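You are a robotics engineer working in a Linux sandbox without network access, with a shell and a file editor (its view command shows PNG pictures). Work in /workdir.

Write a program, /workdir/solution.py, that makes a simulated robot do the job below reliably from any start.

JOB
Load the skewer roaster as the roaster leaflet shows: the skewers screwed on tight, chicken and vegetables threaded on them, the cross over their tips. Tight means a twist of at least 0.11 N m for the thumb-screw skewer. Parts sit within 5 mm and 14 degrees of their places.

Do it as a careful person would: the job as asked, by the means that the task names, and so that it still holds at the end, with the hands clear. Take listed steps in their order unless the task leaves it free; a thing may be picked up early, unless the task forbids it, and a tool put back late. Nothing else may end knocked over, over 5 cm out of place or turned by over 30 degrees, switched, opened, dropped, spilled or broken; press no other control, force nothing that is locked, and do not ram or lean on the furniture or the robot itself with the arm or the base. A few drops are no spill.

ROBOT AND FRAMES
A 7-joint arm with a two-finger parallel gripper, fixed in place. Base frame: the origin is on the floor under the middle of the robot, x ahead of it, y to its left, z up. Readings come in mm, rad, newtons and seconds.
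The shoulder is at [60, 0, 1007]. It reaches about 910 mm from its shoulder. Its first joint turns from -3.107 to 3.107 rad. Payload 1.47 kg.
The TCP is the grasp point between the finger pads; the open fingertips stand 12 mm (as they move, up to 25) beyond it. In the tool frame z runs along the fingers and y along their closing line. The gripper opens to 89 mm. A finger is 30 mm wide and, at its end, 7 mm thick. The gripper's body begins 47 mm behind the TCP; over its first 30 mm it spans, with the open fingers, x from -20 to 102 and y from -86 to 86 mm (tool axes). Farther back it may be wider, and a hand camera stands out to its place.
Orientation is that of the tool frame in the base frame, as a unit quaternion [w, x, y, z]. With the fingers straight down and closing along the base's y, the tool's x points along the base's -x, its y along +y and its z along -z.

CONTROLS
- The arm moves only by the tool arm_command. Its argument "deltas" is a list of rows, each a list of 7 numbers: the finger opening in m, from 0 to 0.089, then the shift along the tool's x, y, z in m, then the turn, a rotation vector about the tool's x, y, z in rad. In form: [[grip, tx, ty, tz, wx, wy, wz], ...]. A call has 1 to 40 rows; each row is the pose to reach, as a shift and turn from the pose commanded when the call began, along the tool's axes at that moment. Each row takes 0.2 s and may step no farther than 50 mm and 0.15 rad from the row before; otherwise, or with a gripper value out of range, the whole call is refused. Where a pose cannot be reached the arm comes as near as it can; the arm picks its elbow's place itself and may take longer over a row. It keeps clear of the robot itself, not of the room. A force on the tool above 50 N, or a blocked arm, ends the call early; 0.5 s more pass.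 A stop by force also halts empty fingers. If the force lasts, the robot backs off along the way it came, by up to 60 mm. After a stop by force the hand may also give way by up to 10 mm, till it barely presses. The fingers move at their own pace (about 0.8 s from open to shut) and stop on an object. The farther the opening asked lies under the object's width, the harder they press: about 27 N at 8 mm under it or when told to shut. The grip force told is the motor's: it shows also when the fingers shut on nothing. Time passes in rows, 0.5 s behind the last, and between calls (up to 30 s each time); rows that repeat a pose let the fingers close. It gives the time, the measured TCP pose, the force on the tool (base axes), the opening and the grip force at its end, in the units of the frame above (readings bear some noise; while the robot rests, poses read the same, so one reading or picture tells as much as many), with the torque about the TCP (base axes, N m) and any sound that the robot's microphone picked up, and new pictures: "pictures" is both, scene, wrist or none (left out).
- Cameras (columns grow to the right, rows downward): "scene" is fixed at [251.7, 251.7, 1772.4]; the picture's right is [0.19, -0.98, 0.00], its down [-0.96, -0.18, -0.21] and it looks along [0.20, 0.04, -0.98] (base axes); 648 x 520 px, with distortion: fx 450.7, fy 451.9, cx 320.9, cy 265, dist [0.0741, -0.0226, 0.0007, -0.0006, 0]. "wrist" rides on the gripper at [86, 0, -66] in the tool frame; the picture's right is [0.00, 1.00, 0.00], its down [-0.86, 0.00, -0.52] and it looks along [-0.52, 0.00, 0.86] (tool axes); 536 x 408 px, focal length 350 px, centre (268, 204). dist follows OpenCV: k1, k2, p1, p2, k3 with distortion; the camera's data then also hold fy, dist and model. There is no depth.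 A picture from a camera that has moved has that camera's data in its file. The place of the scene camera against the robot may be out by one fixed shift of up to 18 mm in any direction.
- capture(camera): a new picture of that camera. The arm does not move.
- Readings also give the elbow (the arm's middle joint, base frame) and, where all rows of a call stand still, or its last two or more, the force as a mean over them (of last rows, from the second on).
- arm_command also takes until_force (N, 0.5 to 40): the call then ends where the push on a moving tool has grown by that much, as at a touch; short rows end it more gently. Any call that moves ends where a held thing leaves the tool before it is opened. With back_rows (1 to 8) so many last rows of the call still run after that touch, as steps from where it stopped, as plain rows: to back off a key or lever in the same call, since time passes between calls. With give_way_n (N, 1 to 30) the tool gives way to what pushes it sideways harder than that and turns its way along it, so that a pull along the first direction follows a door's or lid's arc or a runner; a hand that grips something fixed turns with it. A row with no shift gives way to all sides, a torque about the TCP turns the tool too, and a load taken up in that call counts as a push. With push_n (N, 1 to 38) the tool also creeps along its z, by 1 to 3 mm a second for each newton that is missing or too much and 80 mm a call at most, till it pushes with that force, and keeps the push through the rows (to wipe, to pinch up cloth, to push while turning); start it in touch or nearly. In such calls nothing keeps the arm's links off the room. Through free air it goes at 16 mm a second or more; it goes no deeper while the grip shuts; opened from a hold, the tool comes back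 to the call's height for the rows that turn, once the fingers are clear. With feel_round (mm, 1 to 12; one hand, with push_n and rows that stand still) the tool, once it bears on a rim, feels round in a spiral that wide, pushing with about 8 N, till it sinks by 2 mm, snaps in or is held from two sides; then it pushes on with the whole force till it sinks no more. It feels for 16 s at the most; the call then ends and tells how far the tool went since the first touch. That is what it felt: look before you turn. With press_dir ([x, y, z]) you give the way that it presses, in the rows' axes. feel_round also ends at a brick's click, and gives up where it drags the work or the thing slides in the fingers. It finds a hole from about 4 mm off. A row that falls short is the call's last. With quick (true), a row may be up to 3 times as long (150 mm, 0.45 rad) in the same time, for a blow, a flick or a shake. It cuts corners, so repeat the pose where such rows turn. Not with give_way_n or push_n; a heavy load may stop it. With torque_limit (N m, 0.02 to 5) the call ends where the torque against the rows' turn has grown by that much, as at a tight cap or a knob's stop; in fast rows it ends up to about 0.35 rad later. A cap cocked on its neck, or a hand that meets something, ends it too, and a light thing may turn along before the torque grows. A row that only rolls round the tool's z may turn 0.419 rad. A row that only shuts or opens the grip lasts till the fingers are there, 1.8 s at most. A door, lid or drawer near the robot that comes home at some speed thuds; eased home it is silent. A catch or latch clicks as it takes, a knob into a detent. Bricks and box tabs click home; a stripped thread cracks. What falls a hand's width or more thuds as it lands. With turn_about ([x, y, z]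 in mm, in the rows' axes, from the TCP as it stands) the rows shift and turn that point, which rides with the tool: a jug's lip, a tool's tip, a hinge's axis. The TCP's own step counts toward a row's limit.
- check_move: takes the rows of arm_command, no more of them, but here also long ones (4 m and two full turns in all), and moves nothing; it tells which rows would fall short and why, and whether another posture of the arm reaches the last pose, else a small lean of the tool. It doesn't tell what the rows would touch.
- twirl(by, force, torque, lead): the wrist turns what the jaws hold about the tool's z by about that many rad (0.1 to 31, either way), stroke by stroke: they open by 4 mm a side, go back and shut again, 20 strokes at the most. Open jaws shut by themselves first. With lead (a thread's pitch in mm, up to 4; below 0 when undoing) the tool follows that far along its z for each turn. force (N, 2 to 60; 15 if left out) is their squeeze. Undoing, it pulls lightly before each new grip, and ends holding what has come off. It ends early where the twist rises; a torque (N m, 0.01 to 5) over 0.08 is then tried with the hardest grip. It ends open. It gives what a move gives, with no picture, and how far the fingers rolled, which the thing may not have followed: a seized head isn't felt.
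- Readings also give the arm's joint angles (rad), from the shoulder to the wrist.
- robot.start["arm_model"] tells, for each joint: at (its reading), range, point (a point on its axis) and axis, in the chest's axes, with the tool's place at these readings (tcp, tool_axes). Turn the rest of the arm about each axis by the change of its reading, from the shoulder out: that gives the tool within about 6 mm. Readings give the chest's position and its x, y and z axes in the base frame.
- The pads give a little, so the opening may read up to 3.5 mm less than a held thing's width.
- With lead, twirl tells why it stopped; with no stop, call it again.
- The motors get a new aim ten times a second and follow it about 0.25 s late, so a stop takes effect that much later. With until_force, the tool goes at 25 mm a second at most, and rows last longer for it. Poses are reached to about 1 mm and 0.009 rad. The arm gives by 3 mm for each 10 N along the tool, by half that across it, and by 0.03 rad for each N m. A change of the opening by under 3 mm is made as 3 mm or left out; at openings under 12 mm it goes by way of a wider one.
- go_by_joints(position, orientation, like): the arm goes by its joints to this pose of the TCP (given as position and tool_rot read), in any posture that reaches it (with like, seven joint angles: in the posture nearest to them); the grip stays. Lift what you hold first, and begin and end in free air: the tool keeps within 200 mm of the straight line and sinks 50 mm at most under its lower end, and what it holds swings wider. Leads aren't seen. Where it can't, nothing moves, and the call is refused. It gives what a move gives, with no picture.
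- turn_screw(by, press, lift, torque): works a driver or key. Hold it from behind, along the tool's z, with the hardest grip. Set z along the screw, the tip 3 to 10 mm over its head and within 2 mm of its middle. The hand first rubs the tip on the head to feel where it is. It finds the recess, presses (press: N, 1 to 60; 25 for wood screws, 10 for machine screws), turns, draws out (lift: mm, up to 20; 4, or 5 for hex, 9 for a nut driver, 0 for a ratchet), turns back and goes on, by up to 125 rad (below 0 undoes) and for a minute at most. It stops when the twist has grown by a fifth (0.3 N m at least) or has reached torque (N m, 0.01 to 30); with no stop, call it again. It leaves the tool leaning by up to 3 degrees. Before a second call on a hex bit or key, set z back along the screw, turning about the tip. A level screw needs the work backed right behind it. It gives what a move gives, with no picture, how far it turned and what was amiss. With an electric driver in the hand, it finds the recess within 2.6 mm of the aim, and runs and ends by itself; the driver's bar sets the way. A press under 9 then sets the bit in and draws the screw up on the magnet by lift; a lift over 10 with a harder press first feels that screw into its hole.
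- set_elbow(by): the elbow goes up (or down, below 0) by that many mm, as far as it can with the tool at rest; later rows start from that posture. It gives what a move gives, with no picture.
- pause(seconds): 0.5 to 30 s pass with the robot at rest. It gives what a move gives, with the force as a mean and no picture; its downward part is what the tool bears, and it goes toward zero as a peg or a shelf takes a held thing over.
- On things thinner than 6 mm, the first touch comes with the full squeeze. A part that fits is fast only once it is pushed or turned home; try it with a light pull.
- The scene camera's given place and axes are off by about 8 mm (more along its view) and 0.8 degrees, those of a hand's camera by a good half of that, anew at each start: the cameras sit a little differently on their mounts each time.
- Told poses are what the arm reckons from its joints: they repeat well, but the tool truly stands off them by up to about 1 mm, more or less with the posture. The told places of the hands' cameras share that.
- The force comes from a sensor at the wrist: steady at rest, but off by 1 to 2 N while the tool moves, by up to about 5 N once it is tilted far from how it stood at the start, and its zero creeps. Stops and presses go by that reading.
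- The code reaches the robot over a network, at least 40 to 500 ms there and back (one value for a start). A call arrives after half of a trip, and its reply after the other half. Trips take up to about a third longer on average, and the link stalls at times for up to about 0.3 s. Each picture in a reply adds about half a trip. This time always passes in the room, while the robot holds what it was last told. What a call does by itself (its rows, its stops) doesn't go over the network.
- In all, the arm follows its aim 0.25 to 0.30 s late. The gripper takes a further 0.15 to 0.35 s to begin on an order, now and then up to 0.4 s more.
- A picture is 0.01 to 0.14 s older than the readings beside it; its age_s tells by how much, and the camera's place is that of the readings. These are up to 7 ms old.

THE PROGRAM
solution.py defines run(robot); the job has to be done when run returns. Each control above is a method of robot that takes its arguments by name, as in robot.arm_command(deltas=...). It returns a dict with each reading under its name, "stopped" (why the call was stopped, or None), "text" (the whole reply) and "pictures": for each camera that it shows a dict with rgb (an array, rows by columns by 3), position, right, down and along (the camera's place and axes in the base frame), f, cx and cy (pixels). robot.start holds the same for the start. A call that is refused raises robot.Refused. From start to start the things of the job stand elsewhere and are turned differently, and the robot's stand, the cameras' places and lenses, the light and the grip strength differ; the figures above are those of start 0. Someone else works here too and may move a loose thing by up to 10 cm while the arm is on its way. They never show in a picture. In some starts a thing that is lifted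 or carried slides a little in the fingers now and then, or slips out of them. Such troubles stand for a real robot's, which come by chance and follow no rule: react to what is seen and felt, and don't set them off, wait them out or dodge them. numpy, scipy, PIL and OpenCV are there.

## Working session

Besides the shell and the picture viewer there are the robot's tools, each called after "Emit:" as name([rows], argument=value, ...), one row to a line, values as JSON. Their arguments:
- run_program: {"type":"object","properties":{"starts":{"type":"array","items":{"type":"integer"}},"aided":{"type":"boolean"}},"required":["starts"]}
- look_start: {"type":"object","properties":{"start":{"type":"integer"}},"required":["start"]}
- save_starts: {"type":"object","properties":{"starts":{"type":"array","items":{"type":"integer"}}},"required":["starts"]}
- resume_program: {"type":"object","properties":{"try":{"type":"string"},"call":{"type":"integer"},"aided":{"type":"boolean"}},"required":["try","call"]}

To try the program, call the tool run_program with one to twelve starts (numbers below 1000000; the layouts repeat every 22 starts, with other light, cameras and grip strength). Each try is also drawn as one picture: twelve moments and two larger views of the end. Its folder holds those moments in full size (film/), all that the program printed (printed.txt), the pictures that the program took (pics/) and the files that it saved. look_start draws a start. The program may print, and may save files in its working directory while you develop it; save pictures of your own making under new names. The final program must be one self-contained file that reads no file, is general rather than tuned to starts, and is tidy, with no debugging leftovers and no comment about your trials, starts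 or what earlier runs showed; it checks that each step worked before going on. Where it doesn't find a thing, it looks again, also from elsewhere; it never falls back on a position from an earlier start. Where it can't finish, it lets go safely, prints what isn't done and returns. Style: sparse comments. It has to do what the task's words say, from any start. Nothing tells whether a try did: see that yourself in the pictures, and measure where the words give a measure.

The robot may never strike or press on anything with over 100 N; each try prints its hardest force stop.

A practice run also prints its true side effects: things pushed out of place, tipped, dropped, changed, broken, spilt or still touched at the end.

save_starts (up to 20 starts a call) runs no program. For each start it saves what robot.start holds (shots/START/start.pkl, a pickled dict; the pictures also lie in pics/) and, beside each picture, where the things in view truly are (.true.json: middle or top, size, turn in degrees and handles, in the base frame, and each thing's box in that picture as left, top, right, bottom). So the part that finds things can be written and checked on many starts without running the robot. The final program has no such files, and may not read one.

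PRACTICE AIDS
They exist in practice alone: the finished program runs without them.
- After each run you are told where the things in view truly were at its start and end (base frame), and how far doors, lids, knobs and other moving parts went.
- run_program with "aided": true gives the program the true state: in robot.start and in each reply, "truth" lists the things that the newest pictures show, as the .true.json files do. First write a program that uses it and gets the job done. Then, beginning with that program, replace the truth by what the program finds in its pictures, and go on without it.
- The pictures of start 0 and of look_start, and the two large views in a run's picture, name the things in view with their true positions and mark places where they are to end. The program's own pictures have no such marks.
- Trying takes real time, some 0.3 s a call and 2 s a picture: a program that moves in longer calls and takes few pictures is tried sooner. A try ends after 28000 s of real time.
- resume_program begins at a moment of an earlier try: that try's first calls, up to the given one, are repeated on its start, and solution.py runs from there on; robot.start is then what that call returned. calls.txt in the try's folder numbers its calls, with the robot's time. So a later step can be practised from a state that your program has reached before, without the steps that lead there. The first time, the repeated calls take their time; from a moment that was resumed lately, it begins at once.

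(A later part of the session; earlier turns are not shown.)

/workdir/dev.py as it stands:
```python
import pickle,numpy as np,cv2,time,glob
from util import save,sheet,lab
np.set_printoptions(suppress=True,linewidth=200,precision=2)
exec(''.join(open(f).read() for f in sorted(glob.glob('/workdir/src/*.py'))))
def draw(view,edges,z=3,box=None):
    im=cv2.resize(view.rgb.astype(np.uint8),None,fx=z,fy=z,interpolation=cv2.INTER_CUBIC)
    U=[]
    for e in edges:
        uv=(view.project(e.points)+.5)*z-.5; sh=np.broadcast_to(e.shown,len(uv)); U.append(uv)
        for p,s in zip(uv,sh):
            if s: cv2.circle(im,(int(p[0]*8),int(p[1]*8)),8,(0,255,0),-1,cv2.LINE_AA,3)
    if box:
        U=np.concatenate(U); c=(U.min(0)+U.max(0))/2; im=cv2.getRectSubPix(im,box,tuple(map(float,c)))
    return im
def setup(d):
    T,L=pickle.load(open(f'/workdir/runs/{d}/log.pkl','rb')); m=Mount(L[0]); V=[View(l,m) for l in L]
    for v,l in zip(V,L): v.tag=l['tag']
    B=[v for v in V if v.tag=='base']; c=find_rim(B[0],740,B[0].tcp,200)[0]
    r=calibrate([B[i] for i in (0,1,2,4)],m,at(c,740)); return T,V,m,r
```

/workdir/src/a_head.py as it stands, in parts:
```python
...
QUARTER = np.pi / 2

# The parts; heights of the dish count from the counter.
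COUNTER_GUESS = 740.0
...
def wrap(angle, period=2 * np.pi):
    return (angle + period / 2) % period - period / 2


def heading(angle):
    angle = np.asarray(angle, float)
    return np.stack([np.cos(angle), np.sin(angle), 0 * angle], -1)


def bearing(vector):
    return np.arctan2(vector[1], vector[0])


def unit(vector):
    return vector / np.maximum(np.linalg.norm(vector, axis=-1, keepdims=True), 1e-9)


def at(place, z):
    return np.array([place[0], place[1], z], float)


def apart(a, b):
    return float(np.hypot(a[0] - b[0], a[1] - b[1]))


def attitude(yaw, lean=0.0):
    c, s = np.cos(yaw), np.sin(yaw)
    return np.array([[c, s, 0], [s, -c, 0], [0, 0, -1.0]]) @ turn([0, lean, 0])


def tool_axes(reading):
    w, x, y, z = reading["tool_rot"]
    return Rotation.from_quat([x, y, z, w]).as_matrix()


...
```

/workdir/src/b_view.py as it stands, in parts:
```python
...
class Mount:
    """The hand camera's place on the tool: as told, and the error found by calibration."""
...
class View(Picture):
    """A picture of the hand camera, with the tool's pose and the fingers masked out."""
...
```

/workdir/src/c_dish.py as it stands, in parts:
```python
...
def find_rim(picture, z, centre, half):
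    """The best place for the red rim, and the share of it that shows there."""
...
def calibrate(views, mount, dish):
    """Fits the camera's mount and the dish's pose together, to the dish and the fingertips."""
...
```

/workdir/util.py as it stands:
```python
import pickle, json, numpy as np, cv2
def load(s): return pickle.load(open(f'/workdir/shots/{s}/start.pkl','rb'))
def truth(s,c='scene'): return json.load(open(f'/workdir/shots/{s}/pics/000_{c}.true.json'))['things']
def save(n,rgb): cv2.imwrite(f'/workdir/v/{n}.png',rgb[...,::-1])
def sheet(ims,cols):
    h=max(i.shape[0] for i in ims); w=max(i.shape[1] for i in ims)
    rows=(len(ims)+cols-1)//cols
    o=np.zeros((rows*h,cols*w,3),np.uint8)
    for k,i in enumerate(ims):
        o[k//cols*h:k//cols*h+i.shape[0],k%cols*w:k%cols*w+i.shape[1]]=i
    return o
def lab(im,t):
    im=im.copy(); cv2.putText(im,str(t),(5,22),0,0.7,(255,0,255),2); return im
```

View /workdir/v/a.png

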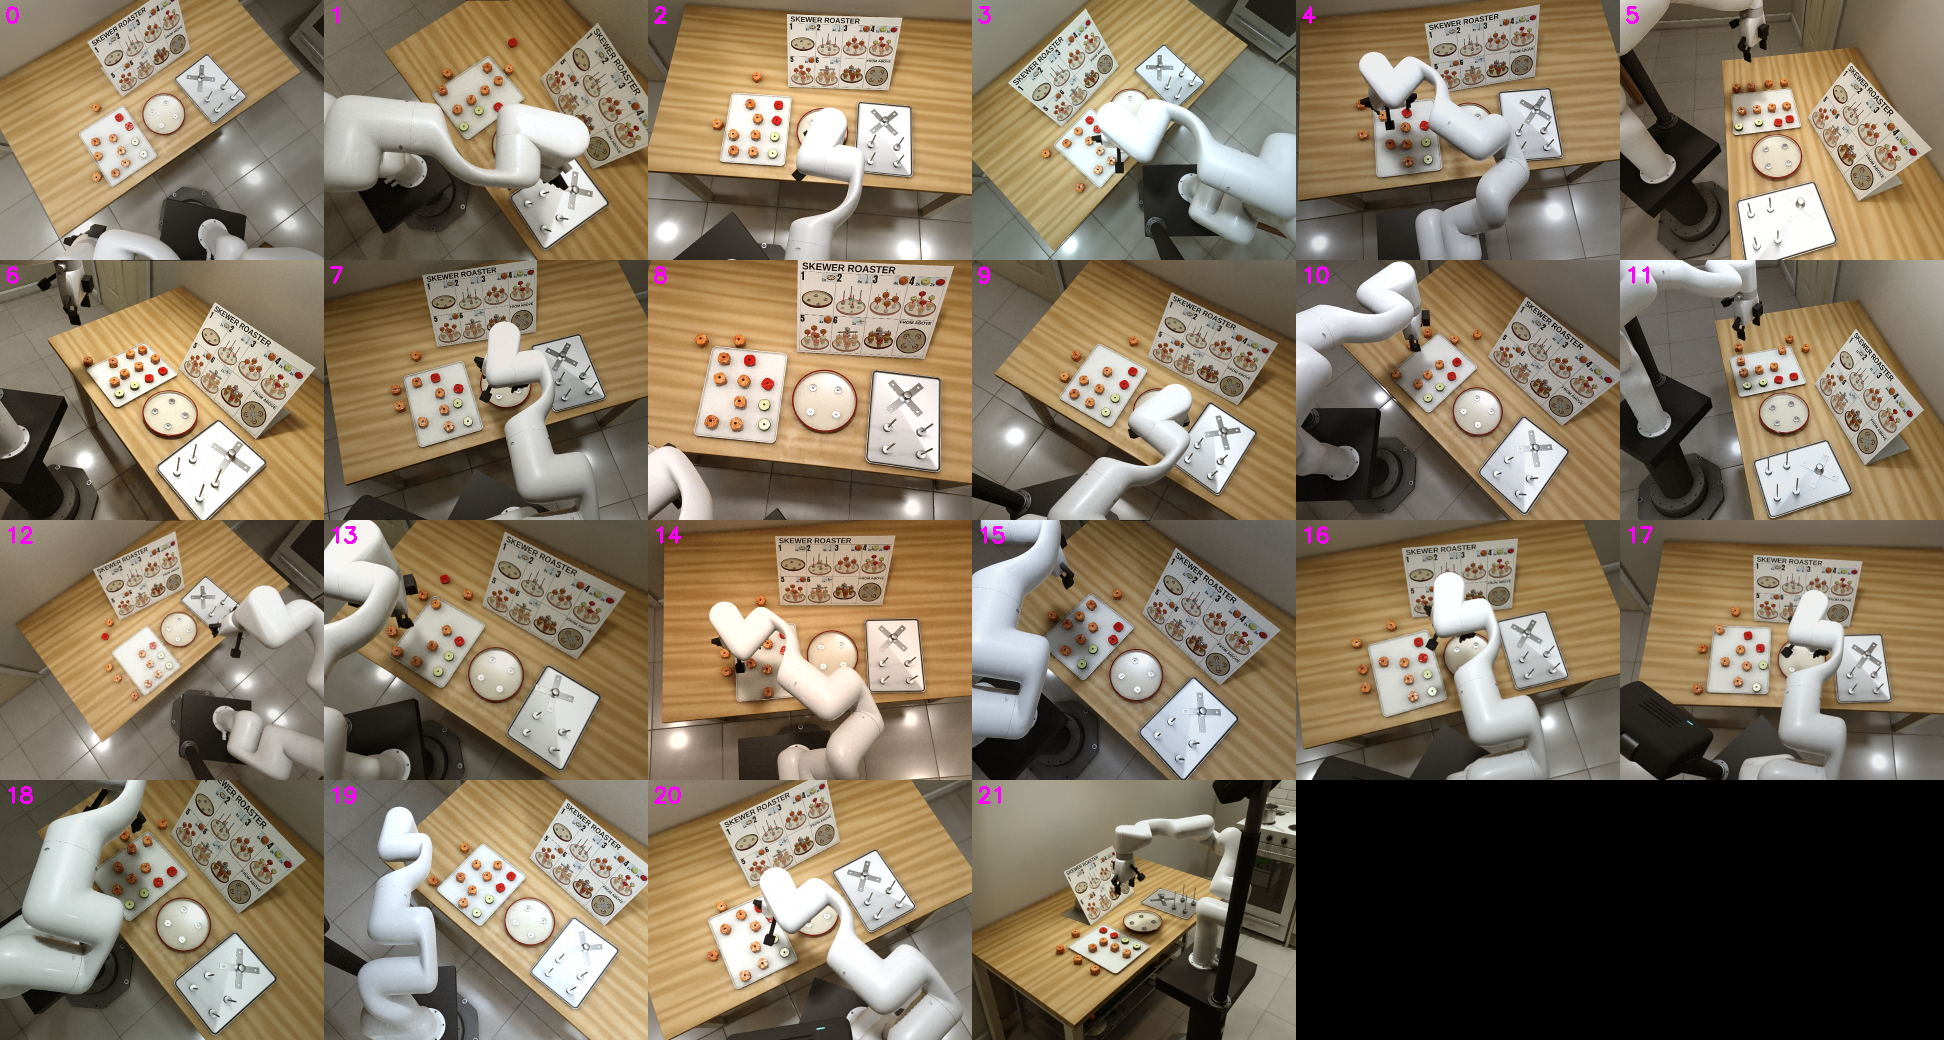

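```bash
cd /workdir; python - <<'E'
from util import *
s=load(3); print(s['arm_model']); print(s['chest position'], s["joints allow a turn about the tool's z of"] if "joints allow a turn about the tool's z of" in s else s.keys())
print(set(tuple(np.round(load(k)['chest position'])) for k in range(40)))
print([np.round(load(k)['position']).tolist() for k in range(22)])
print([np.round(load(k)['joint angles'],1).tolist() for k in range(22)])
E
cat runs/013_start0/calls.txt | head -8; grep -h STOP runs/*/printed.txt | sort | uniq -c; ls runs/013_start0/pics | head -5; df -h /workdir | tail -1; nproc
```

```text
{'at': [1.08018, -0.47298, 0.00244, 2.3075, 0.00052, 1.30725, -2.05966], 'range': [[-3.05433, 3.05433], [-2.02458, 2.05949], [-3.05433, 3.05433], [-0.05236, 3.15905], [-3.05433, 3.05433], [-1.65806, 3.10669], [-3.05433, 3.05433]], 'point': [[60.0, 0.0, 0.0], [60.0, 0.0, 0.0], [-2.9, -117.7, 260.8], [19.0, -76.4, 284.7], [183.7, 233.4, 270.3], [183.7, 233.4, 270.3], [219.4, 300.4, 173.3]], 'axis': [[0.0, 0.0, 1.0], [-0.882, 0.4712, 0.0], [-0.2147, -0.4018, 0.8902], [-0.883, 0.4693, -0.0011], [0.4533, 0.8524, -0.2606], [-0.883, 0.4694, -0.0005], [0.0005, -0.0003, -1.0]], 'slides': [False, False, False, False, False, False, False], 'tcp': [219.5, 300.4, 23.5], 'tool_axes': [[-1.0, -0.0002, -0.0005], [-0.0002, 1.0, -0.0003], [0.0005, -0.0003, -1.0]]}
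[0.1, 0.0, 1007.0] dict_keys(['stopped', 'text', 'time', 'position', 'tool_rot', 'force', 'torque', 'gripper_width', 'grip_force', 'joint angles', 'elbow', 'chest position', 'chest axes', 'pictures', 'arm_model'])
{(np.float64(-0.0), np.float64(-0.0), np.float64(1007.0))}
[[47.0, 385.0, 1082.0], [374.0, -273.0, 1082.0], [458.0, 66.0, 1071.0], [220.0, 300.0, 1030.0], [454.0, 89.0, 1009.0], [152.0, 510.0, 1012.0], [260.0, 325.0, 1058.0], [392.0, 246.0, 1065.0], [44.0, 398.0, 1011.0], [416.0, 203.0, 1059.0], [355.0, 395.0, 994.0], [267.0, 383.0, 1038.0], [388.0, 102.0, 1087.0], [251.0, 383.0, 1085.0], [444.0, 131.0, 1014.0], [460.0, 96.0, 1074.0], [379.0, 324.0, 1079.0], [391.0, 227.0, 1069.0], [457.0, 72.0, 1080.0], [71.0, 517.0, 1016.0], [253.0, 352.0, 1051.0], [459.0, 60.0, 998.0]]
[[1.6, -0.3, 0.0, 2.0, 0.0, 1.4, -1.5], [-0.6, -0.2, -0.1, 1.9, -0.0, 1.4, 2.4], [1.6, -0.7, -1.0, 2.0, -0.6, 1.6, -2.5], [1.1, -0.5, 0.0, 2.3, 0.0, 1.3, -2.1], [1.6, -0.7, -1.1, 2.1, -0.6, 1.4, -2.4], [1.4, 0.1, 0.0, 1.7, -0.0, 1.3, -1.7], [1.0, -0.3, 0.0, 2.1, 0.0, 1.4, -2.1], [0.8, -0.2, -0.1, 2.0, -0.0, 1.4, -2.5], [1.6, -0.3, 0.0, 2.2, 0.0, 1.2, -1.5], [1.1, -0.3, -0.5, 2.0, -0.1, 1.4, -2.5], [0.9, 0.1, 0.0, 1.9, -0.0, 1.2, -2.2], [1.1, -0.1, 0.0, 2.0, 0.0, 1.3, -2.1], [1.3, -0.6, -0.7, 2.1, -0.4, 1.6, -2.4], [1.1, -0.2, 0.0, 1.9, 0.0, 1.4, -2.0], [1.6, -0.6, -1.1, 2.1, -0.5, 1.4, -2.4], [1.6, -0.6, -1.0, 1.9, -0.5, 1.5, -2.5], [0.8, -0.1, 0.0, 1.8, 0.0, 1.4, -2.3], [0.9, -0.3, -0.3, 2.0, -0.1, 1.4, -2.5], [1.6, -0.7, -1.0, 1.9, -0.6, 1.6, -2.5], [1.5, 0.1, 0.0, 1.7, 0.0, 1.3, -1.6], [1.1, -0.3, -0.0, 2.1, -0.0, 1.3, -2.1], [1.6, -0.8, -1.1, 2.2, -0.7, 1.4, -2.4]]
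1 3.2 s arm_command
2 5.4 s arm_command
3 6.4 s arm_command
4 7.7 s arm_command
5 8.7 s arm_command
6 10.5 s arm_command
7 11.4 s arm_command
8 12.6 s arm_command
      2 STOP stopped in row 16: the force on the tool changed by as much as was asked; the commanded po
      1 STOP stopped in row 1: the held thing left the tool; the commanded pose is now the measured one
      2 STOP stopped in row 7: the force on the tool changed by as much as was asked; the commanded pos
      1 STOP stopped in row 7: the force on the tool changed by as much as was asked; the commanded pose now lies on the row's line, as far along as the tool got
085_wrist.json
085_wrist.png
/dev/vda        252G  1.7G   80G   2% /
2
```

```bash
cd /workdir; cat > src/g_arm.py <<'E'
# ---------------------------------------------------------------- the arm

class Trouble(Exception):
    """A step did not work."""


class Pose(namedtuple("Pose", "position yaw lean")):
    @property
    def axes(self):
        return attitude(self.yaw, self.lean)

    def shifted(self, shift):
        return self._replace(position=self.position + shift)

    def at_height(self, z):
        return self._replace(position=at(self.position, z))


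def pose_with(local, point, yaw, lean=0.0):
    """The pose that brings a point of the tool to a point of the room."""
    return Pose(point - attitude(yaw, lean) @ local, yaw, lean)


def azimuth(point):
    return bearing(point - SHOULDER)


def twist(pose):
    """About how far the last joint is turned."""
    return wrap(pose.yaw - azimuth(pose.position))


def reachable(pose):
    along = pose.axes[:, 2]
    wrist = pose.position - FLANGE * along - SHOULDER
    wrist -= WRIST_OFFSET * unit(wrist - along * (wrist @ along))
    return 170 < np.linalg.norm(wrist) < REACH and abs(twist(pose)) < TWIST_LIMIT


class Arm:
    def __init__(self, robot):
        self.robot = robot
        self.reading = robot.start
        self.mount = Mount(robot.start)
        self.opening = OPEN
        self.take_measured_pose()

    @property
    def position(self):
        return np.array(self.reading["position"], float)

    @property
    def width(self):
        return self.reading["gripper_width"]

    @property
    def squeeze(self):
        return self.reading["grip_force"]

    @property
    def pose(self):
        position, axes = self.aim
        return Pose(position, np.arctan2(axes[0, 1], -axes[1, 1]), np.arctan2(axes[2, 0], -axes[2, 2]))

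    def take_measured_pose(self):
        self.aim = self.position, tool_axes(self.reading)

    def send(self, rows, **options):
        deltas = [[self.opening / 1000, *map(float, row)] for row in rows]
        self.reading = self.robot.arm_command(deltas=deltas, **options)
        return self.reading["stopped"]

    def follow(self, poses, **options):
        """Goes through the poses, one to a row; returns why it stopped early, or None."""
        while poses:
            position, axes = self.aim
            rows = []
            for pose in poses[:40]:
                rotation = Rotation.from_matrix(axes.T @ pose.axes).as_rotvec()
                rows.append(np.r_[axes.T @ (pose.position - position) / 1000, rotation])
                if np.linalg.norm(rotation) > 2.6:
                    break
            last, poses = poses[len(rows) - 1], poses[len(rows):]
            stopped = self.send(rows, **options)
            if stopped:
                self.take_measured_pose()
                return stopped
            self.aim = last.position, last.axes
        return None

    def way_to(self, goal, step=40.0, turn_step=0.13):
        """Poses that swing round the shoulder and keep the last joint within its range."""
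        def polar(pose):
            return np.array([apart(pose.position, SHOULDER), azimuth(pose.position), pose.position[2],
                             twist(pose), pose.lean])

        start, end = polar(self.pose), polar(goal)
        wound = -self.reading["joint angles"][6]
        start[3] = wound + wrap(start[3] - wound)
        change = end - start
        length = np.linalg.norm([change[0], change[1] * max(start[0], end[0]), change[2]])
        count = int(max(length / step, np.hypot(change[1] + change[3], change[4]) / turn_step)) + 1
        return [Pose(at(SHOULDER + r * heading(around), z), around + wrist, lean)
                for r, around, z, wrist, lean in np.linspace(start, end, count + 1)[1:]]

    def go(self, poses):
        """Follows the poses through free air and makes sure that it has arrived."""
        for _ in range(3):
            stopped = self.follow(poses + poses[-1:])
            if stopped:
                raise Trouble("the arm was stopped: " + stopped)
            position, axes = self.aim
            turned = Rotation.from_matrix(axes.T @ tool_axes(self.reading)).magnitude()
            if np.abs(position - self.position).max() < 0.8 and turned < 0.011:
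                return
            goal = self.pose
            self.take_measured_pose()
            poses = self.way_to(goal)
        if np.linalg.norm(goal.position - self.position) > 3:
            raise Trouble("a pose is out of reach")

    def move(self, goal, step=40.0):
        self.go(self.way_to(goal, step))

    def rest(self, rows=2, **options):
        return self.send([np.zeros(6)] * rows, **options)

    def grip(self, opening):
        self.opening = opening
        self.rest(1)
        self.rest()

    def look(self):
        self.rest(1, pictures="wrist")
        return View(self.reading, self.mount)

    def load(self):
        """The force and the torque on the tool at rest."""
        self.rest(3)
        return np.array(self.reading.get("mean force", self.reading["force"])), np.array(self.reading["torque"])

    def view_pose(self, point, distance, yaw, lean=0.0):
        """A pose within reach, as near as can be to this yaw and lean, whose camera looks at the point."""
        local = self.mount.place + distance * self.mount.axes[:, 2]
        changes = [(a, b) for a in np.arange(-3, 3.1, 0.2) for b in np.arange(0, 1.11, 0.1)]
        for more_yaw, more_lean in sorted(changes, key=lambda change: abs(change[0]) + 1.5 * change[1]):
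            pose = pose_with(local, point, yaw + more_yaw, lean + more_lean)
            if reachable(pose):
                return pose
        raise Trouble("a place cannot be looked at")


E
python - <<'E'
import re
s=open('/workdir/src/a_head.py').read()
s=s.replace('''# The parts; heights''','''# The robot.
SHOULDER = np.array([60.0, 0.0, 1007.0])
FLANGE, WRIST_OFFSET, REACH, TWIST_LIMIT, OPEN = 247.0, 76.0, 635.0, 2.65, 89.0

# The parts; heights''')
open('/workdir/src/a_head.py','w').write(s)
E
cat > harness.py <<'E'


# ======== dev harness
import pickle, traceback, time as _time
np.set_printoptions(suppress=True, linewidth=200, precision=2)
_LOG = open('log.txt', 'w')
class Proxy:
    def __init__(self, robot):
        self.robot = robot; self.start = robot.start; self.Refused = robot.Refused; self.n = 0
        self.out = open('log.pkl', 'wb'); self.keep('start', {}, robot.start)
    def keep(self, name, kw, r):
        d = {k: v for k, v in r.items() if k != 'pictures'}
        d['pictures'] = {c: {k: v for k, v in p.items() if k != 'rgb'} for c, p in (r.get('pictures') or {}).items()}
        d['n'] = self.n; d['call'] = name; d['kw'] = {k: (v[-1], len(v)) if k == 'deltas' else v for k, v in kw.items()}; d['tag'] = TAG[0]
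        pickle.dump(d, self.out); self.out.flush(); self.last = r
        if r.get('truth'): self.truth = r['truth']
        if r.get('stopped'): note('STOP', r['stopped'][:70])
        for l in r.get('text', '').split('\n'):
            if 'sound' in l or 'heard' in l or 'thud' in l: note('SOUND', l)
    def __getattr__(self, name):
        def f(**kw):
            r = getattr(self.robot, name)(**kw); self.n += 1; self.keep(name, kw, r); return r
        return f
TAG = ['']; PX = [None]
def note(*a):
    print(PX[0].n if PX[0] else 0, *[round(float(x), 3) if isinstance(x, (float, np.floating)) else x for x in a], file=_LOG, flush=True)
_run = run
def run(robot):
    PX[0] = Proxy(robot); t = _time.process_time()
    try: _run(PX[0])
    except Exception: note(traceback.format_exc()); print(traceback.format_exc()[-600:])
    note('END calls', PX[0].n, 'sim', PX[0].last['time'], 'cpu', _time.process_time() - t)
E
cat > exp1.py <<'E'
def run(robot):
    arm=Arm(robot); first=View(robot.start,arm.mount)
    c,score=find_rim(first,740,np.array([480,50,0.]),450); note(c,score); c=at(c,740); az=azimuth(c)
    def see(p,d,yaw,lean=0.):
        arm.move(arm.view_pose(p,d,yaw,lean)); v=arm.look(); note(TAG[0],arm.position,np.array(arm.reading['joint angles']),twist(arm.pose)); return v
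    TAG[0]='base'; s=np.sign(-arm.reading['joint angles'][6])
    V=[see(c,330,az+s*1.8)]
    arm.reading=robot.set_elbow(by=150); arm.take_measured_pose(); note(np.array(arm.reading['joint angles']))
    V+=[see(c,300,az+s*.6,.45),see(c,250,az-s*.6),see(c,250,az-s*1.8)]
    r=calibrate(V,arm.mount,at(find_rim(V[0],740,c,100)[0],740)); note(r,arm.mount.true_place-arm.mount.place)
    for side in (-1,1):
        TAG[0]='tools' if side<0 else 'food'
        p=c+side*290*heading(az+QUARTER); a=azimuth(p)
        for t in (-1.7,0,1.7)[::int(-side*-s)]: see(p,400,a+t,0.25)
        T=PX[0].truth
        if side<0:
            for name,d in (('skewer',260),('cross',240)):
                q=[t for t in T if name in t['name']]
                if not q: continue
                TAG[0]=name; q=np.array(q[0]['centre'])
                for t in (1.2,0): see(q,d,azimuth(q)+t)
        else:
            for name in ('chicken','pepper','courg'):
                q=[t for t in T if name in t['name']]
                if not q: continue
                TAG[0]=name; q=np.array(q[0]['centre'])
                for t in (1.2,0): see(q,200,azimuth(q)+t)
E
cat > mk.sh <<'E'
#!/bin/bash
# usage: mk.sh [extra files]  -> dev solution.py
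cat src/*.py "$@" harness.py > solution.py; python -m pyflakes solution.py 2>/dev/null | head; python -c "import ast;ast.parse(open('solution.py').read())"
E
chmod +x mk.sh; ./mk.sh exp1.py
```

```text
(no output)
```

Emit:
run_program(starts=[2,7,13,18,21,25,30,34], aided=true)

```text
start 2: the program ran to its end; ended at 65 s after 37 calls; force stops 0; side effects: none; picture: runs/014_start2/film.png
truly, at the start (base frame, mm): spiced chicken chunk middle [472.0, 513.0, 758.0], turned 26.0 degrees; spiced chicken chunk middle [570.0, 598.0, 754.0], turned 91.0 degrees; red pepper chunk middle [557.0, 437.0, 752.0], turned -45.0 degrees; spiced chicken chunk middle [341.0, 447.0, 758.0], turned -165.0 degrees; spiced chicken chunk middle [455.0, 441.0, 758.0], turned 20.0 degrees; courgette round middle [458.0, 338.0, 752.0], turned -25.0 degrees; spiced chicken chunk middle [320.0, 525.0, 754.0], turned -159.0 degrees; spiced chicken chunk middle [405.0, 391.0, 758.0], turned 45.0 degrees; courgette round middle [409.0, 288.0, 752.0], turned -5.0 degrees; spiced chicken chunk middle [303.0, 395.0, 758.0], turned 30.0 degrees; spiced chicken chunk middle [356.0, 342.0, 758.0], turned 70.0 degrees; red pepper chunk middle [508.0, 387.0, 752.0], turned 15.0 degrees; top cross middle [832.0, 104.0, 761.0], turned -47.0 degrees; thumb-screw skewer middle [672.0, 22.0, 800.0], turned -47.0 degrees; thumb-screw skewer middle [740.0, -51.0, 800.0], turned -47.0 degrees; thumb-screw skewer middle [721.0, 68.0, 800.0], turned -47.0 degrees
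truly, at the end (base frame, mm): spiced chicken chunk middle [472.0, 513.0, 758.0], turned 26.0 degrees; spiced chicken chunk middle [570.0, 598.0, 754.0], turned 91.0 degrees; red pepper chunk middle [557.0, 437.0, 752.0], turned -45.0 degrees; spiced chicken chunk middle [341.0, 447.0, 758.0], turned -165.0 degrees; spiced chicken chunk middle [455.0, 441.0, 758.0], turned 20.0 degrees; courgette round middle [458.0, 338.0, 752.0], turned -25.0 degrees; spiced chicken chunk middle [320.0, 525.0, 754.0], turned -159.0 degrees; spiced chicken chunk middle [405.0, 391.0, 758.0], turned 45.0 degrees; courgette round middle [409.0, 288.0, 752.0], turned -5.0 degrees; spiced chicken chunk middle [303.0, 395.0, 758.0], turned 30.0 degrees; spiced chicken chunk middle [356.0, 342.0, 758.0], turned 70.0 degrees; red pepper chunk middle [508.0, 387.0, 752.0], turned 15.0 degrees; top cross middle [832.0, 104.0, 761.0], turned -47.0 degrees; thumb-screw skewer middle [672.0, 22.0, 800.0], turned -47.0 degrees; thumb-screw skewer middle [740.0, -51.0, 800.0], turned -47.0 degrees; thumb-screw skewer middle [721.0, 68.0, 800.0], turned -47.0 degrees
 run
    for t in (-1.7,0,1.7)[::int(-side*-s)]: see(p,400,a+t,0.25)
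                                            ~~~^^^^^^^^^^^^^^^^
  File "solution.py", line 507, in see
    arm.move(arm.view_pose(p,d,yaw,lean)); v=arm.look(); note(TAG[0],arm.position,np.array(arm.reading['joint angles']),twist(arm.pose)); return v
    ~~~~~~~~^^^^^^^^^^^^^^^^^^^^^^^^^^^^^
  File "solution.py", line 473, in move
    self.go(self.way_to(goal, step))
    ~~~~~~~^^^^^^^^^^^^^^^^^^^^^^^^^
  File "solution.py", line 470, in go
    raise Trouble("a pose is out of reach")
<run_path>.Trouble: a pose is out of reach

start 7: the program ran to its end; ended at 101 s after 53 calls; force stops 0; side effects: none; picture: runs/014_start7/film.png
truly, at the start (base frame, mm): spiced chicken chunk middle [345.0, 578.0, 758.0], turned -45.0 degrees; spiced chicken chunk middle [443.0, 645.0, 754.0], turned -111.0 degrees; red pepper chunk middle [397.0, 526.0, 752.0], turned -135.0 degrees; spiced chicken chunk middle [218.0, 471.0, 758.0], turned -154.0 degrees; spiced chicken chunk middle [349.0, 476.0, 758.0], turned 20.0 degrees; courgette round middle [346.0, 395.0, 752.0], turned 140.0 degrees; spiced chicken chunk middle [229.0, 583.0, 754.0], turned 146.0 degrees; spiced chicken chunk middle [299.0, 426.0, 758.0], turned 45.0 degrees; courgette round middle [303.0, 324.0, 752.0], turned -5.0 degrees; spiced chicken chunk middle [280.0, 635.0, 754.0], turned -147.0 degrees; spiced chicken chunk middle [250.0, 377.0, 758.0], turned 70.0 degrees; red pepper chunk middle [402.0, 423.0, 752.0], turned 15.0 degrees; top cross middle [726.0, 122.0, 761.0], turned -46.0 degrees; thumb-screw skewer middle [566.0, 39.0, 800.0], turned -46.0 degrees; thumb-screw skewer middle [635.0, -34.0, 800.0], turned -46.0 degrees; thumb-screw skewer middle [615.0,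 86.0, 800.0], turned -46.0 degrees
truly, at the end (base frame, mm): spiced chicken chunk middle [345.0, 578.0, 758.0], turned -45.0 degrees; spiced chicken chunk middle [443.0, 645.0, 754.0], turned -111.0 degrees; red pepper chunk middle [397.0, 526.0, 752.0], turned -135.0 degrees; spiced chicken chunk middle [218.0, 471.0, 758.0], turned -154.0 degrees; spiced chicken chunk middle [349.0, 476.0, 758.0], turned 20.0 degrees; courgette round middle [346.0, 395.0, 752.0], turned 140.0 degrees; spiced chicken chunk middle [229.0, 583.0, 754.0], turned 146.0 degrees; spiced chicken chunk middle [299.0, 426.0, 758.0], turned 45.0 degrees; courgette round middle [303.0, 324.0, 752.0], turned -5.0 degrees; spiced chicken chunk middle [280.0, 635.0, 754.0], turned -147.0 degrees; spiced chicken chunk middle [250.0, 377.0, 758.0], turned 70.0 degrees; red pepper chunk middle [402.0, 423.0, 752.0], turned 15.0 degrees; top cross middle [726.0, 122.0, 761.0], turned -46.0 degrees; thumb-screw skewer middle [566.0, 39.0, 800.0], turned -46.0 degrees; thumb-screw skewer middle [635.0, -34.0, 800.0], turned -46.0 degrees; thumb-screw skewer middle [615.0, 86.0, 800.0], turned -46.0 degrees

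start 13: the program ran to its end; ended at 93 s after 49 calls; force stops 0; side effects: none; picture: runs/014_start13/film.png
truly, at the start (base frame, mm): spiced chicken chunk middle [263.0, 614.0, 754.0], turned 71.0 degrees; spiced chicken chunk middle [440.0, 575.0, 754.0], turned -127.0 degrees; red pepper chunk middle [362.0, 672.0, 748.0], turned -84.0 degrees; spiced chicken chunk middle [132.0, 398.0, 758.0], turned -104.0 degrees; spiced chicken chunk middle [327.0, 441.0, 758.0], turned 91.0 degrees; courgette round middle [317.0, 338.0, 752.0], turned -25.0 degrees; spiced chicken chunk middle [307.0, 561.0, 758.0], turned 29.0 degrees; spiced chicken chunk middle [264.0, 391.0, 758.0], turned 45.0 degrees; courgette round middle [267.0, 288.0, 752.0], turned -5.0 degrees; spiced chicken chunk middle [122.0, 485.0, 754.0], turned -179.0 degrees; spiced chicken chunk middle [196.0, 344.0, 758.0], turned 43.0 degrees; red pepper chunk middle [366.0, 387.0, 752.0], turned 15.0 degrees; top cross middle [659.0, 117.0, 761.0], turned -167.0 degrees; thumb-screw skewer middle [525.0, 8.0, 800.0], turned -46.0 degrees; thumb-screw skewer middle [594.0, -64.0, 800.0], turned -46.0 degrees; thumb-screw skewer middle [574.0, 55.0, 800.0], turned -46.0 degrees
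truly, at the end (base frame, mm): spiced chicken chunk middle [263.0, 614.0, 754.0], turned 71.0 degrees; spiced chicken chunk middle [440.0, 575.0, 754.0], turned -127.0 degrees; red pepper chunk middle [362.0, 672.0, 748.0], turned -84.0 degrees; spiced chicken chunk middle [132.0, 398.0, 758.0], turned -104.0 degrees; spiced chicken chunk middle [327.0, 441.0, 758.0], turned 91.0 degrees; courgette round middle [317.0, 338.0, 752.0], turned -25.0 degrees; spiced chicken chunk middle [264.0, 391.0, 758.0], turned 45.0 degrees; courgette round middle [267.0, 288.0, 752.0], turned -5.0 degrees; spiced chicken chunk middle [122.0, 485.0, 754.0], turned -179.0 degrees; spiced chicken chunk middle [196.0, 344.0, 758.0], turned 43.0 degrees; red pepper chunk middle [366.0, 387.0, 752.0], turned 15.0 degrees; top cross middle [659.0, 117.0, 761.0], turned -167.0 degrees; thumb-screw skewer middle [525.0, 8.0, 800.0], turned -46.0 degrees; thumb-screw skewer middle [594.0, -64.0, 800.0], turned -46.0 degrees; thumb-screw skewer middle [574.0, 55.0, 800.0], turned -46.0 degrees; thumb-screw skewer middle [643.0, -17.0, 800.0], turned -46.0 degrees

start 18: the program ran to its end; ended at 107 s after 48 calls; force stops 0; side effects: none; picture: runs/014_start18/film.png
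truly, at the start (base frame, mm): spiced chicken chunk middle [507.0, 204.0, 754.0], turned 7.0 degrees; spiced chicken chunk middle [658.0, 147.0, 754.0], turned -43.0 degrees; red pepper chunk middle [553.0, -35.0, 752.0], turned -90.0 degrees; spiced chicken chunk middle [561.0, 124.0, 758.0], turned -114.0 degrees; spiced chicken chunk middle [483.0, 40.0, 758.0], turned -25.0 degrees; courgette round middle [413.0, -35.0, 752.0], turned -70.0 degrees; spiced chicken chunk middle [401.0, 109.0, 758.0], turned -174.0 degrees; spiced chicken chunk middle [413.0, 40.0, 758.0], turned 0.0 degrees; courgette round middle [343.0, -35.0, 752.0], turned -50.0 degrees; spiced chicken chunk middle [491.0, 138.0, 758.0], turned 58.0 degrees; spiced chicken chunk middle [343.0, 40.0, 758.0], turned 25.0 degrees; red pepper chunk middle [483.0, -35.0, 752.0], turned -30.0 degrees; top cross middle [496.0, -467.0, 761.0], turned -92.0 degrees; thumb-screw skewer middle [325.0, -412.0, 800.0], turned -92.0 degrees; thumb-screw skewer middle [322.0, -511.0, 800.0], turned -92.0 degrees; thumb-screw skewer middle [393.0, -414.0, 800.0], turned -92.0 degrees
truly, at the end (base frame, mm): spiced chicken chunk middle [507.0, 204.0, 754.0], turned 7.0 degrees; spiced chicken chunk middle [658.0, 147.0, 754.0], turned -43.0 degrees; red pepper chunk middle [553.0, -35.0, 752.0], turned -90.0 degrees; spiced chicken chunk middle [483.0, 40.0, 758.0], turned -25.0 degrees; courgette round middle [413.0, -35.0, 752.0], turned -70.0 degrees; spiced chicken chunk middle [401.0, 109.0, 758.0], turned -174.0 degrees; spiced chicken chunk middle [413.0, 40.0, 758.0], turned 0.0 degrees; courgette round middle [343.0, -35.0, 752.0], turned -50.0 degrees; spiced chicken chunk middle [343.0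, 40.0, 758.0], turned 25.0 degrees; red pepper chunk middle [483.0, -35.0, 752.0], turned -30.0 degrees; top cross middle [496.0, -467.0, 761.0], turned -92.0 degrees; thumb-screw skewer middle [325.0, -412.0, 800.0], turned -92.0 degrees; thumb-screw skewer middle [322.0, -511.0, 800.0], turned -92.0 degrees; thumb-screw skewer middle [393.0, -414.0, 800.0], turned -92.0 degrees; thumb-screw skewer middle [390.0, -514.0, 800.0], turned -92.0 degrees; white tray middle [448.0, 40.0, 745.0], turned -90.0 degrees

start 21: the program ran to its end; ended at 108 s after 51 calls; force stops 0; side effects: none; picture: runs/014_start21/film.png
truly, at the start (base frame, mm): spiced chicken chunk middle [600.0, 352.0, 754.0], turned 135.0 degrees; spiced chicken chunk middle [637.0, 222.0, 754.0], turned 76.0 degrees; red pepper chunk middle [553.0, 115.0, 752.0], turned -90.0 degrees; spiced chicken chunk middle [380.0, 354.0, 754.0], turned 164.0 degrees; spiced chicken chunk middle [483.0, 190.0, 758.0], turned -25.0 degrees; courgette round middle [413.0, 115.0, 752.0], turned -70.0 degrees; spiced chicken chunk middle [486.0, 354.0, 754.0], turned -40.0 degrees; spiced chicken chunk middle [413.0, 190.0, 758.0], turned 0.0 degrees; courgette round middle [343.0, 115.0, 752.0], turned -50.0 degrees; spiced chicken chunk middle [489.0, 255.0, 758.0], turned 164.0 degrees; spiced chicken chunk middle [343.0, 190.0, 758.0], turned 25.0 degrees; red pepper chunk middle [483.0, 115.0, 752.0], turned -30.0 degrees; top cross middle [506.0, -333.0, 761.0], turned -87.0 degrees; thumb-screw skewer middle [330.0, -294.0, 800.0], turned -87.0 degrees; thumb-screw skewer middle [337.0, -394.0, 800.0], turned -87.0 degrees; thumb-screw skewer middle [398.0, -290.0, 800.0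], turned -87.0 degrees
truly, at the end (base frame, mm): spiced chicken chunk middle [600.0, 352.0, 754.0], turned 135.0 degrees; spiced chicken chunk middle [637.0, 222.0, 754.0], turned 76.0 degrees; red pepper chunk middle [553.0, 115.0, 752.0], turned -90.0 degrees; spiced chicken chunk middle [380.0, 354.0, 754.0], turned 164.0 degrees; spiced chicken chunk middle [483.0, 190.0, 758.0], turned -25.0 degrees; courgette round middle [413.0, 115.0, 752.0], turned -70.0 degrees; spiced chicken chunk middle [486.0, 354.0, 754.0], turned -40.0 degrees; spiced chicken chunk middle [413.0, 190.0, 758.0], turned 0.0 degrees; courgette round middle [343.0, 115.0, 752.0], turned -50.0 degrees; spiced chicken chunk middle [489.0, 255.0, 758.0], turned 164.0 degrees; spiced chicken chunk middle [343.0, 190.0, 758.0], turned 25.0 degrees; red pepper chunk middle [483.0, 115.0, 752.0], turned -30.0 degrees; top cross middle [506.0, -333.0, 761.0], turned -87.0 degrees; thumb-screw skewer middle [330.0, -294.0, 800.0], turned -87.0 degrees; thumb-screw skewer middle [337.0, -394.0, 800.0], turned -87.0 degrees; thumb-screw skewer middle [398.0, -290.0, 800.0], turned -87.0 degrees

start 25: the program ran to its end; ended at 94 s after 49 calls; force stops 0; side effects: none; picture: runs/014_start25/film.png
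truly, at the start (base frame, mm): spiced chicken chunk middle [273.0, 567.0, 758.0], turned -43.0 degrees; spiced chicken chunk middle [328.0, 516.0, 758.0], turned -3.0 degrees; red pepper chunk middle [383.0, 465.0, 752.0], turned -43.0 degrees; spiced chicken chunk middle [148.0, 419.0, 758.0], turned -103.0 degrees; spiced chicken chunk middle [281.0, 464.0, 758.0], turned 22.0 degrees; courgette round middle [289.0, 362.0, 752.0], turned -23.0 degrees; spiced chicken chunk middle [228.0, 657.0, 754.0], turned -87.0 degrees; spiced chicken chunk middle [233.0, 413.0, 758.0], turned 47.0 degrees; courgette round middle [241.0, 311.0, 752.0], turned -3.0 degrees; spiced chicken chunk middle [73.0, 499.0, 754.0], turned -101.0 degrees; spiced chicken chunk middle [186.0, 361.0, 758.0], turned 72.0 degrees; red pepper chunk middle [338.0, 427.0, 752.0], turned -6.0 degrees; top cross middle [657.0, 114.0, 761.0], turned -49.0 degrees; thumb-screw skewer middle [494.0, 37.0, 800.0], turned -49.0 degrees; thumb-screw skewer middle [560.0, -38.0, 800.0], turned -49.0 degrees; thumb-screw skewer middle [545.0, 82.0, 800.0], turned -49.0 degrees
truly, at the end (base frame, mm): spiced chicken chunk middle [273.0, 567.0, 758.0], turned -43.0 degrees; spiced chicken chunk middle [328.0, 516.0, 758.0], turned -3.0 degrees; red pepper chunk middle [383.0, 465.0, 752.0], turned -43.0 degrees; spiced chicken chunk middle [148.0, 419.0, 758.0], turned -103.0 degrees; spiced chicken chunk middle [281.0, 464.0, 758.0], turned 22.0 degrees; courgette round middle [289.0, 362.0, 752.0], turned -23.0 degrees; spiced chicken chunk middle [228.0, 657.0, 754.0], turned -87.0 degrees; spiced chicken chunk middle [233.0, 413.0, 758.0], turned 47.0 degrees; courgette round middle [241.0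, 311.0, 752.0], turned -3.0 degrees; spiced chicken chunk middle [73.0, 499.0, 754.0], turned -101.0 degrees; spiced chicken chunk middle [186.0, 361.0, 758.0], turned 72.0 degrees; red pepper chunk middle [338.0, 427.0, 752.0], turned -6.0 degrees; top cross middle [657.0, 114.0, 761.0], turned -49.0 degrees; thumb-screw skewer middle [494.0, 37.0, 800.0], turned -49.0 degrees; thumb-screw skewer middle [560.0, -38.0, 800.0], turned -49.0 degrees; thumb-screw skewer middle [545.0, 82.0, 800.0], turned -49.0 degrees

start 30: the program ran to its end; ended at 100 s after 48 calls; force stops 0; side effects: none; picture: runs/014_start30/film.png
truly, at the start (base frame, mm): spiced chicken chunk middle [310.0, 684.0, 758.0], turned -45.0 degrees; spiced chicken chunk middle [385.0, 709.0, 754.0], turned 70.0 degrees; red pepper chunk middle [371.0, 631.0, 752.0], turned -38.0 degrees; spiced chicken chunk middle [260.0, 635.0, 758.0], turned -20.0 degrees; spiced chicken chunk middle [313.0, 582.0, 758.0], turned 20.0 degrees; courgette round middle [317.0, 479.0, 752.0], turned -25.0 degrees; spiced chicken chunk middle [290.0, 788.0, 754.0], turned 14.0 degrees; spiced chicken chunk middle [264.0, 532.0, 758.0], turned 45.0 degrees; courgette round middle [279.0, 429.0, 752.0], turned 111.0 degrees; spiced chicken chunk middle [161.0, 536.0, 758.0], turned 30.0 degrees; spiced chicken chunk middle [214.0, 483.0, 758.0], turned 70.0 degrees; red pepper chunk middle [366.0, 529.0, 752.0], turned 15.0 degrees; top cross middle [677.0, 222.0, 761.0], turned -47.0 degrees; thumb-screw skewer middle [517.0, 139.0, 800.0], turned -47.0 degrees; thumb-screw skewer middle [586.0, 67.0, 800.0], turned -47.0 degrees; thumb-screw skewer middle [567.0, 186.0, 800.0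], turned -47.0 degrees
truly, at the end (base frame, mm): spiced chicken chunk middle [385.0, 709.0, 754.0], turned 70.0 degrees; red pepper chunk middle [371.0, 631.0, 752.0], turned -38.0 degrees; spiced chicken chunk middle [260.0, 635.0, 758.0], turned -20.0 degrees; spiced chicken chunk middle [313.0, 582.0, 758.0], turned 20.0 degrees; courgette round middle [317.0, 479.0, 752.0], turned -25.0 degrees; spiced chicken chunk middle [290.0, 788.0, 754.0], turned 14.0 degrees; spiced chicken chunk middle [264.0, 532.0, 758.0], turned 45.0 degrees; courgette round middle [279.0, 429.0, 752.0], turned 111.0 degrees; spiced chicken chunk middle [161.0, 536.0, 758.0], turned 30.0 degrees; spiced chicken chunk middle [214.0, 483.0, 758.0], turned 70.0 degrees; red pepper chunk middle [366.0, 529.0, 752.0], turned 15.0 degrees; top cross middle [677.0, 222.0, 761.0], turned -47.0 degrees; thumb-screw skewer middle [517.0, 139.0, 800.0], turned -47.0 degrees; thumb-screw skewer middle [586.0, 67.0, 800.0], turned -47.0 degrees; thumb-screw skewer middle [567.0, 186.0, 800.0], turned -47.0 degrees; thumb-screw skewer middle [635.0, 114.0, 800.0], turned -47.0 degrees

start 34: the program ran to its end; ended at 104 s after 52 calls; force stops 0; side effects: none; picture: runs/014_start34/film.png
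truly, at the start (base frame, mm): spiced chicken chunk middle [197.0, 404.0, 758.0], turned -77.0 degrees; spiced chicken chunk middle [509.0, 651.0, 754.0], turned -136.0 degrees; red pepper chunk middle [430.0, 668.0, 748.0], turned 78.0 degrees; spiced chicken chunk middle [263.0, 621.0, 754.0], turned -27.0 degrees; spiced chicken chunk middle [350.0, 455.0, 758.0], turned 19.0 degrees; courgette round middle [351.0, 352.0, 752.0], turned -26.0 degrees; spiced chicken chunk middle [207.0, 566.0, 754.0], turned 154.0 degrees; spiced chicken chunk middle [299.0, 406.0, 758.0], turned 44.0 degrees; courgette round middle [301.0, 303.0, 752.0], turned -6.0 degrees; spiced chicken chunk middle [128.0, 467.0, 754.0], turned -147.0 degrees; spiced chicken chunk middle [249.0, 358.0, 758.0], turned 69.0 degrees; red pepper chunk middle [402.0, 400.0, 752.0], turned 14.0 degrees; top cross middle [717.0, 143.0, 761.0], turned -39.0 degrees; thumb-screw skewer middle [569.0, 40.0, 800.0], turned -39.0 degrees; thumb-screw skewer middle [646.0, -23.0, 800.0], turned -39.0 degrees; thumb-screw skewer middle [612.0, 93.0, 800.0], turned -39.0 degrees
truly, at the end (base frame, mm): spiced chicken chunk middle [197.0, 404.0, 758.0], turned -77.0 degrees; spiced chicken chunk middle [509.0, 651.0, 754.0], turned -136.0 degrees; red pepper chunk middle [430.0, 668.0, 748.0], turned 78.0 degrees; spiced chicken chunk middle [263.0, 621.0, 754.0], turned -27.0 degrees; spiced chicken chunk middle [350.0, 455.0, 758.0], turned 19.0 degrees; courgette round middle [351.0, 352.0, 752.0], turned -26.0 degrees; spiced chicken chunk middle [207.0, 566.0, 754.0], turned 154.0 degrees; spiced chicken chunk middle [299.0, 406.0, 758.0], turned 44.0 degrees; courgette round middle [301.0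, 303.0, 752.0], turned -6.0 degrees; spiced chicken chunk middle [128.0, 467.0, 754.0], turned -147.0 degrees; spiced chicken chunk middle [249.0, 358.0, 758.0], turned 69.0 degrees; red pepper chunk middle [402.0, 400.0, 752.0], turned 14.0 degrees; top cross middle [717.0, 143.0, 761.0], turned -39.0 degrees; thumb-screw skewer middle [569.0, 40.0, 800.0], turned -39.0 degrees; thumb-screw skewer middle [646.0, -23.0, 800.0], turned -39.0 degrees; thumb-screw skewer middle [612.0, 93.0, 800.0], turned -39.0 degrees
```

```bash
cd /workdir; head -14 runs/014_start2/log.txt; cat runs/014_start18/log.txt; cat >> dev.py <<'E'
def readlog(d):
    L=[]; f=open(f'/workdir/runs/{d}/log.pkl','rb')
    while True:
        try: L.append(pickle.load(f))
        except EOFError: return L
def full(d,l):
    l=dict(l); l['pictures']={c:dict(p,rgb=cv2.imread(f"/workdir/runs/{d}/pics/{l['n']:03d}_{c}.png")[...,::-1].copy()) for c,p in l['pictures'].items()}; return l
def data(d):
    L=readlog(d); m=Mount(L[0]); V=[]
    for l in L[1:]:
        if 'wrist' in l['pictures']:
            v=View(full(d,l),m); v.tag=l['tag']; v.n=l['n']; v.truth=l.get('truth'); V.append(v)
    B=[v for v in V if v.tag=='base'][:4]; c=find_rim(B[0],740,B[0].tcp,200)[0]
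    r=calibrate(B,m,at(c,740)); T={}
    for l in L:
        for t in l.get('truth') or []: T[t['name'],tuple(t['centre'])]=t
    return list(T.values()),V,m,r
E
python - <<'E'
from dev import *
L=readlog('014_start2')
for l in L[-9:]: print(l['n'],l['position'],np.array(l['joint angles']),l['text'][:200].split('\n')[0], l['kw'].get('deltas',(0,0))[1])
print(L[-1]['text'])
E
```

```text
0 [613.  231.  758.8] 0.983
2 base [562.8 299.6 956.3] [ 2.92 -0.63 -2.11  1.52 -0.55  1.31 -1.32] 1.659
3 [ 2.98 -0.57 -2.22  1.52 -0.47  1.28 -1.37]
7 base [602.1 213.1 941.7] [ 2.41 -0.39 -2.03  2.02 -0.11  0.59 -0.63] 0.62
11 base [654.6 221.9 887.4] [ 2.93 -0.83 -2.27  1.34 -0.64  1.26  0.9 ] -0.562
13 base [620.3 188.3 887.8] [ 2.8  -0.65 -2.28  1.6  -0.54  1.14  2.06] -1.729
13 Fit(x=array([614.11, 231.75, 739.14,   0.  ]), support=np.float64(0.9846977811782709), seen=np.int64(1307)) [-2.5  -0.64  7.01]
18 tools [ 730.3  -18.6 1040.5] [ 2.5  -1.03 -1.79  0.84 -0.72  1.6  -1.01] 1.273
22 tools [ 773.3  -39.9 1036.8] [ 2.66 -0.92 -2.08  0.84 -0.85  1.44  0.28] -0.0
25 tools [ 728.9  -54.7 1040.3] [ 2.87 -0.84 -2.37  0.79 -0.9   1.68  1.57] -1.273
27 skewer [688.1  67.9 957. ] [ 2.57 -0.96 -1.88  1.2  -0.89  1.55 -0.71] 1.129
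29 skewer [720.1  24.4 956.7] [ 2.69 -0.95 -2.1   0.99 -0.77  1.55  0.32] -0.0
32 cross [812.1  60.8 897.4] [ 2.59 -1.35 -1.78  0.89 -0.8   1.16 -0.94] 1.053
34 cross [812.6 100.8 904.4] [ 2.75 -1.04 -2.17  1.13 -0.99  0.96  0.42] -0.0
0 [ 445.  -219.   758.8] 0.417
2 base [ 468.5 -138.5  956.2] [ 1.07 -0.44 -1.26  2.17 -0.46  1.15 -1.24] 1.609
3 [ 0.36 -0.14 -0.66  2.2  -0.1   1.06 -1.52]
5 base [ 424.2 -220.8  942. ] [ 0.04 -0.41 -0.68  2.57  0.09  0.55 -0.79] 0.629
7 base [ 463.9 -257.2  888.3] [-0.18  0.14 -0.4   2.12  0.07  0.9   0.5 ] -0.549
9 base [ 416.4 -250.4  887.6] [-0.15 -0.01 -0.46  2.29  0.    0.85  1.7 ] -1.704
9 Fit(x=array([ 448.07, -220.21,  739.65,    0.79]), support=np.float64(0.9931766489764974), seen=np.int64(1319)) [-0.31  5.69 -3.53]
13 tools [ 341.5 -444.5 1037.7] [-0.5   0.24 -0.7   1.61  0.4   1.43 -1.87] 1.609
15 tools [ 323.6 -514.3 1038.1] [-0.24  0.23 -0.95  1.73  0.23  1.03 -0.15] 0.0
17 tools [ 256.7 -487.4 1038.5] [-0.04  0.44 -1.28  1.63  0.17  1.36  1.47] -1.609
20 skewer [ 372.  -402.8  956.8] [-0.15  0.2  -0.81  1.9   0.16  1.11 -1.23] 1.112
22 skewer [ 350.4 -452.3  956.6] [-0.14  0.4  -1.    1.76  0.36  1.19 -0.24] 0.0
25 cross [ 531.1 -452.9  901.3] [-0.42  0.78 -0.56  1.21  0.4   1.26 -1.34] 1.147
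27 cross [ 521.2 -494.3  901.6] [-0.46  0.94 -0.73  1.    0.57  1.39 -0.24] 0.0
30 food [ 585.5  -15.5 1038.3] [ 1.11  0.44 -1.28  1.63  0.18  1.37  1.47] -1.609
32 food [ 636.4   35.4 1037.7] [ 0.9   0.22 -0.93  1.74  0.22  1.03 -0.14] 0.0
34 food [ 579.5   79.5 1038.3] [ 0.67  0.24 -0.72  1.61  0.4   1.42 -1.87] 1.609
36 chicken [506.5 220.5 859.4] [ 1.04  0.27 -0.61  2.08  0.21  0.84 -1.32] 1.169
40 chicken [522.9 211.3 859.6] [ 1.16  0.36 -0.78  2.03  0.33  0.88 -0.23] 0.0
42 pepper [560.4 -20.  857.6] [ 0.67  0.33 -0.75  2.06  0.29  0.86 -1.37] 1.169
44 pepper [570.1 -35.8 857. ] [ 0.83  0.46 -0.98  2.01  0.48  0.92 -0.33] 0.0
46 courg [421.2 -19.7 858.4] [ 0.94 -0.34 -1.    2.57 -0.4   0.8  -0.85] 1.157
48 courg [429.8 -36.4 858.3] [ 0.71 -0.22 -0.81  2.54 -0.23  0.76  0.18] 0.0
48 END calls 48 sim 106.5 cpu 1.272
29 [720.1, 24.4, 956.7] [ 2.69 -0.95 -2.1   0.99 -0.77  1.55  0.32] time: 52.2 1
30 [811.7, 62.1, 897.1] [ 2.6  -1.35 -1.78  0.87 -0.8   1.17 -0.93] time: 55.2 11
31 [812.1, 61.0, 897.3] [ 2.59 -1.35 -1.78  0.89 -0.8   1.15 -0.94] time: 56.3 2
32 [812.1, 60.8, 897.4] [ 2.59 -1.35 -1.78  0.89 -0.8   1.16 -0.94] time: 57.2 1
33 [812.6, 100.8, 904.3] [ 2.75 -1.04 -2.17  1.13 -0.99  0.96  0.42] time: 59.8 9
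34 [812.6, 100.8, 904.4] [ 2.75 -1.04 -2.17  1.13 -0.99  0.96  0.42] time: 60.7 1
35 [683.4, 341.1, 977.3] [ 3.06 -1.21 -1.54  1.13 -1.61  1.62  1.23] time: 63.2 15
36 [682.5, 341.8, 978.6] [ 3.06 -1.2  -1.54  1.13 -1.61  1.62  1.23] time: 64.1 7
37 [680.3, 341.8, 978.8] [ 3.06 -1.2  -1.54  1.14 -1.61  1.63  1.24] time: 65.0 7
time: 65.0
position: [680.3, 341.8, 978.8]
tool_rot: [0.016, 0.978, -0.093, 0.188]
force: [0.4, 0.0, 0.3]
torque: [0.0, 0.06, -0.01]
gripper_width: 88.7
grip_force: 0.0
joint angles: [3.061, -1.203, -1.541, 1.138, -1.607, 1.628, 1.239]
elbow: [336.1, 30.9, 1114.1]
out of reach, approached as far as the arm can: row 1 (row 1: joint 1 at its end (1 is at the shoulder); short by 38.0 mm and 0.035 rad)
joints allow a turn about the tool's z of: [1.745, -4.189]
chest position: [0.0, -0.0, 1006.9]
chest axes: [[1.0, 0.0, 0.0], [0.0, 1.0, 0.0], [0.0, 0.0, 1.0]]
```

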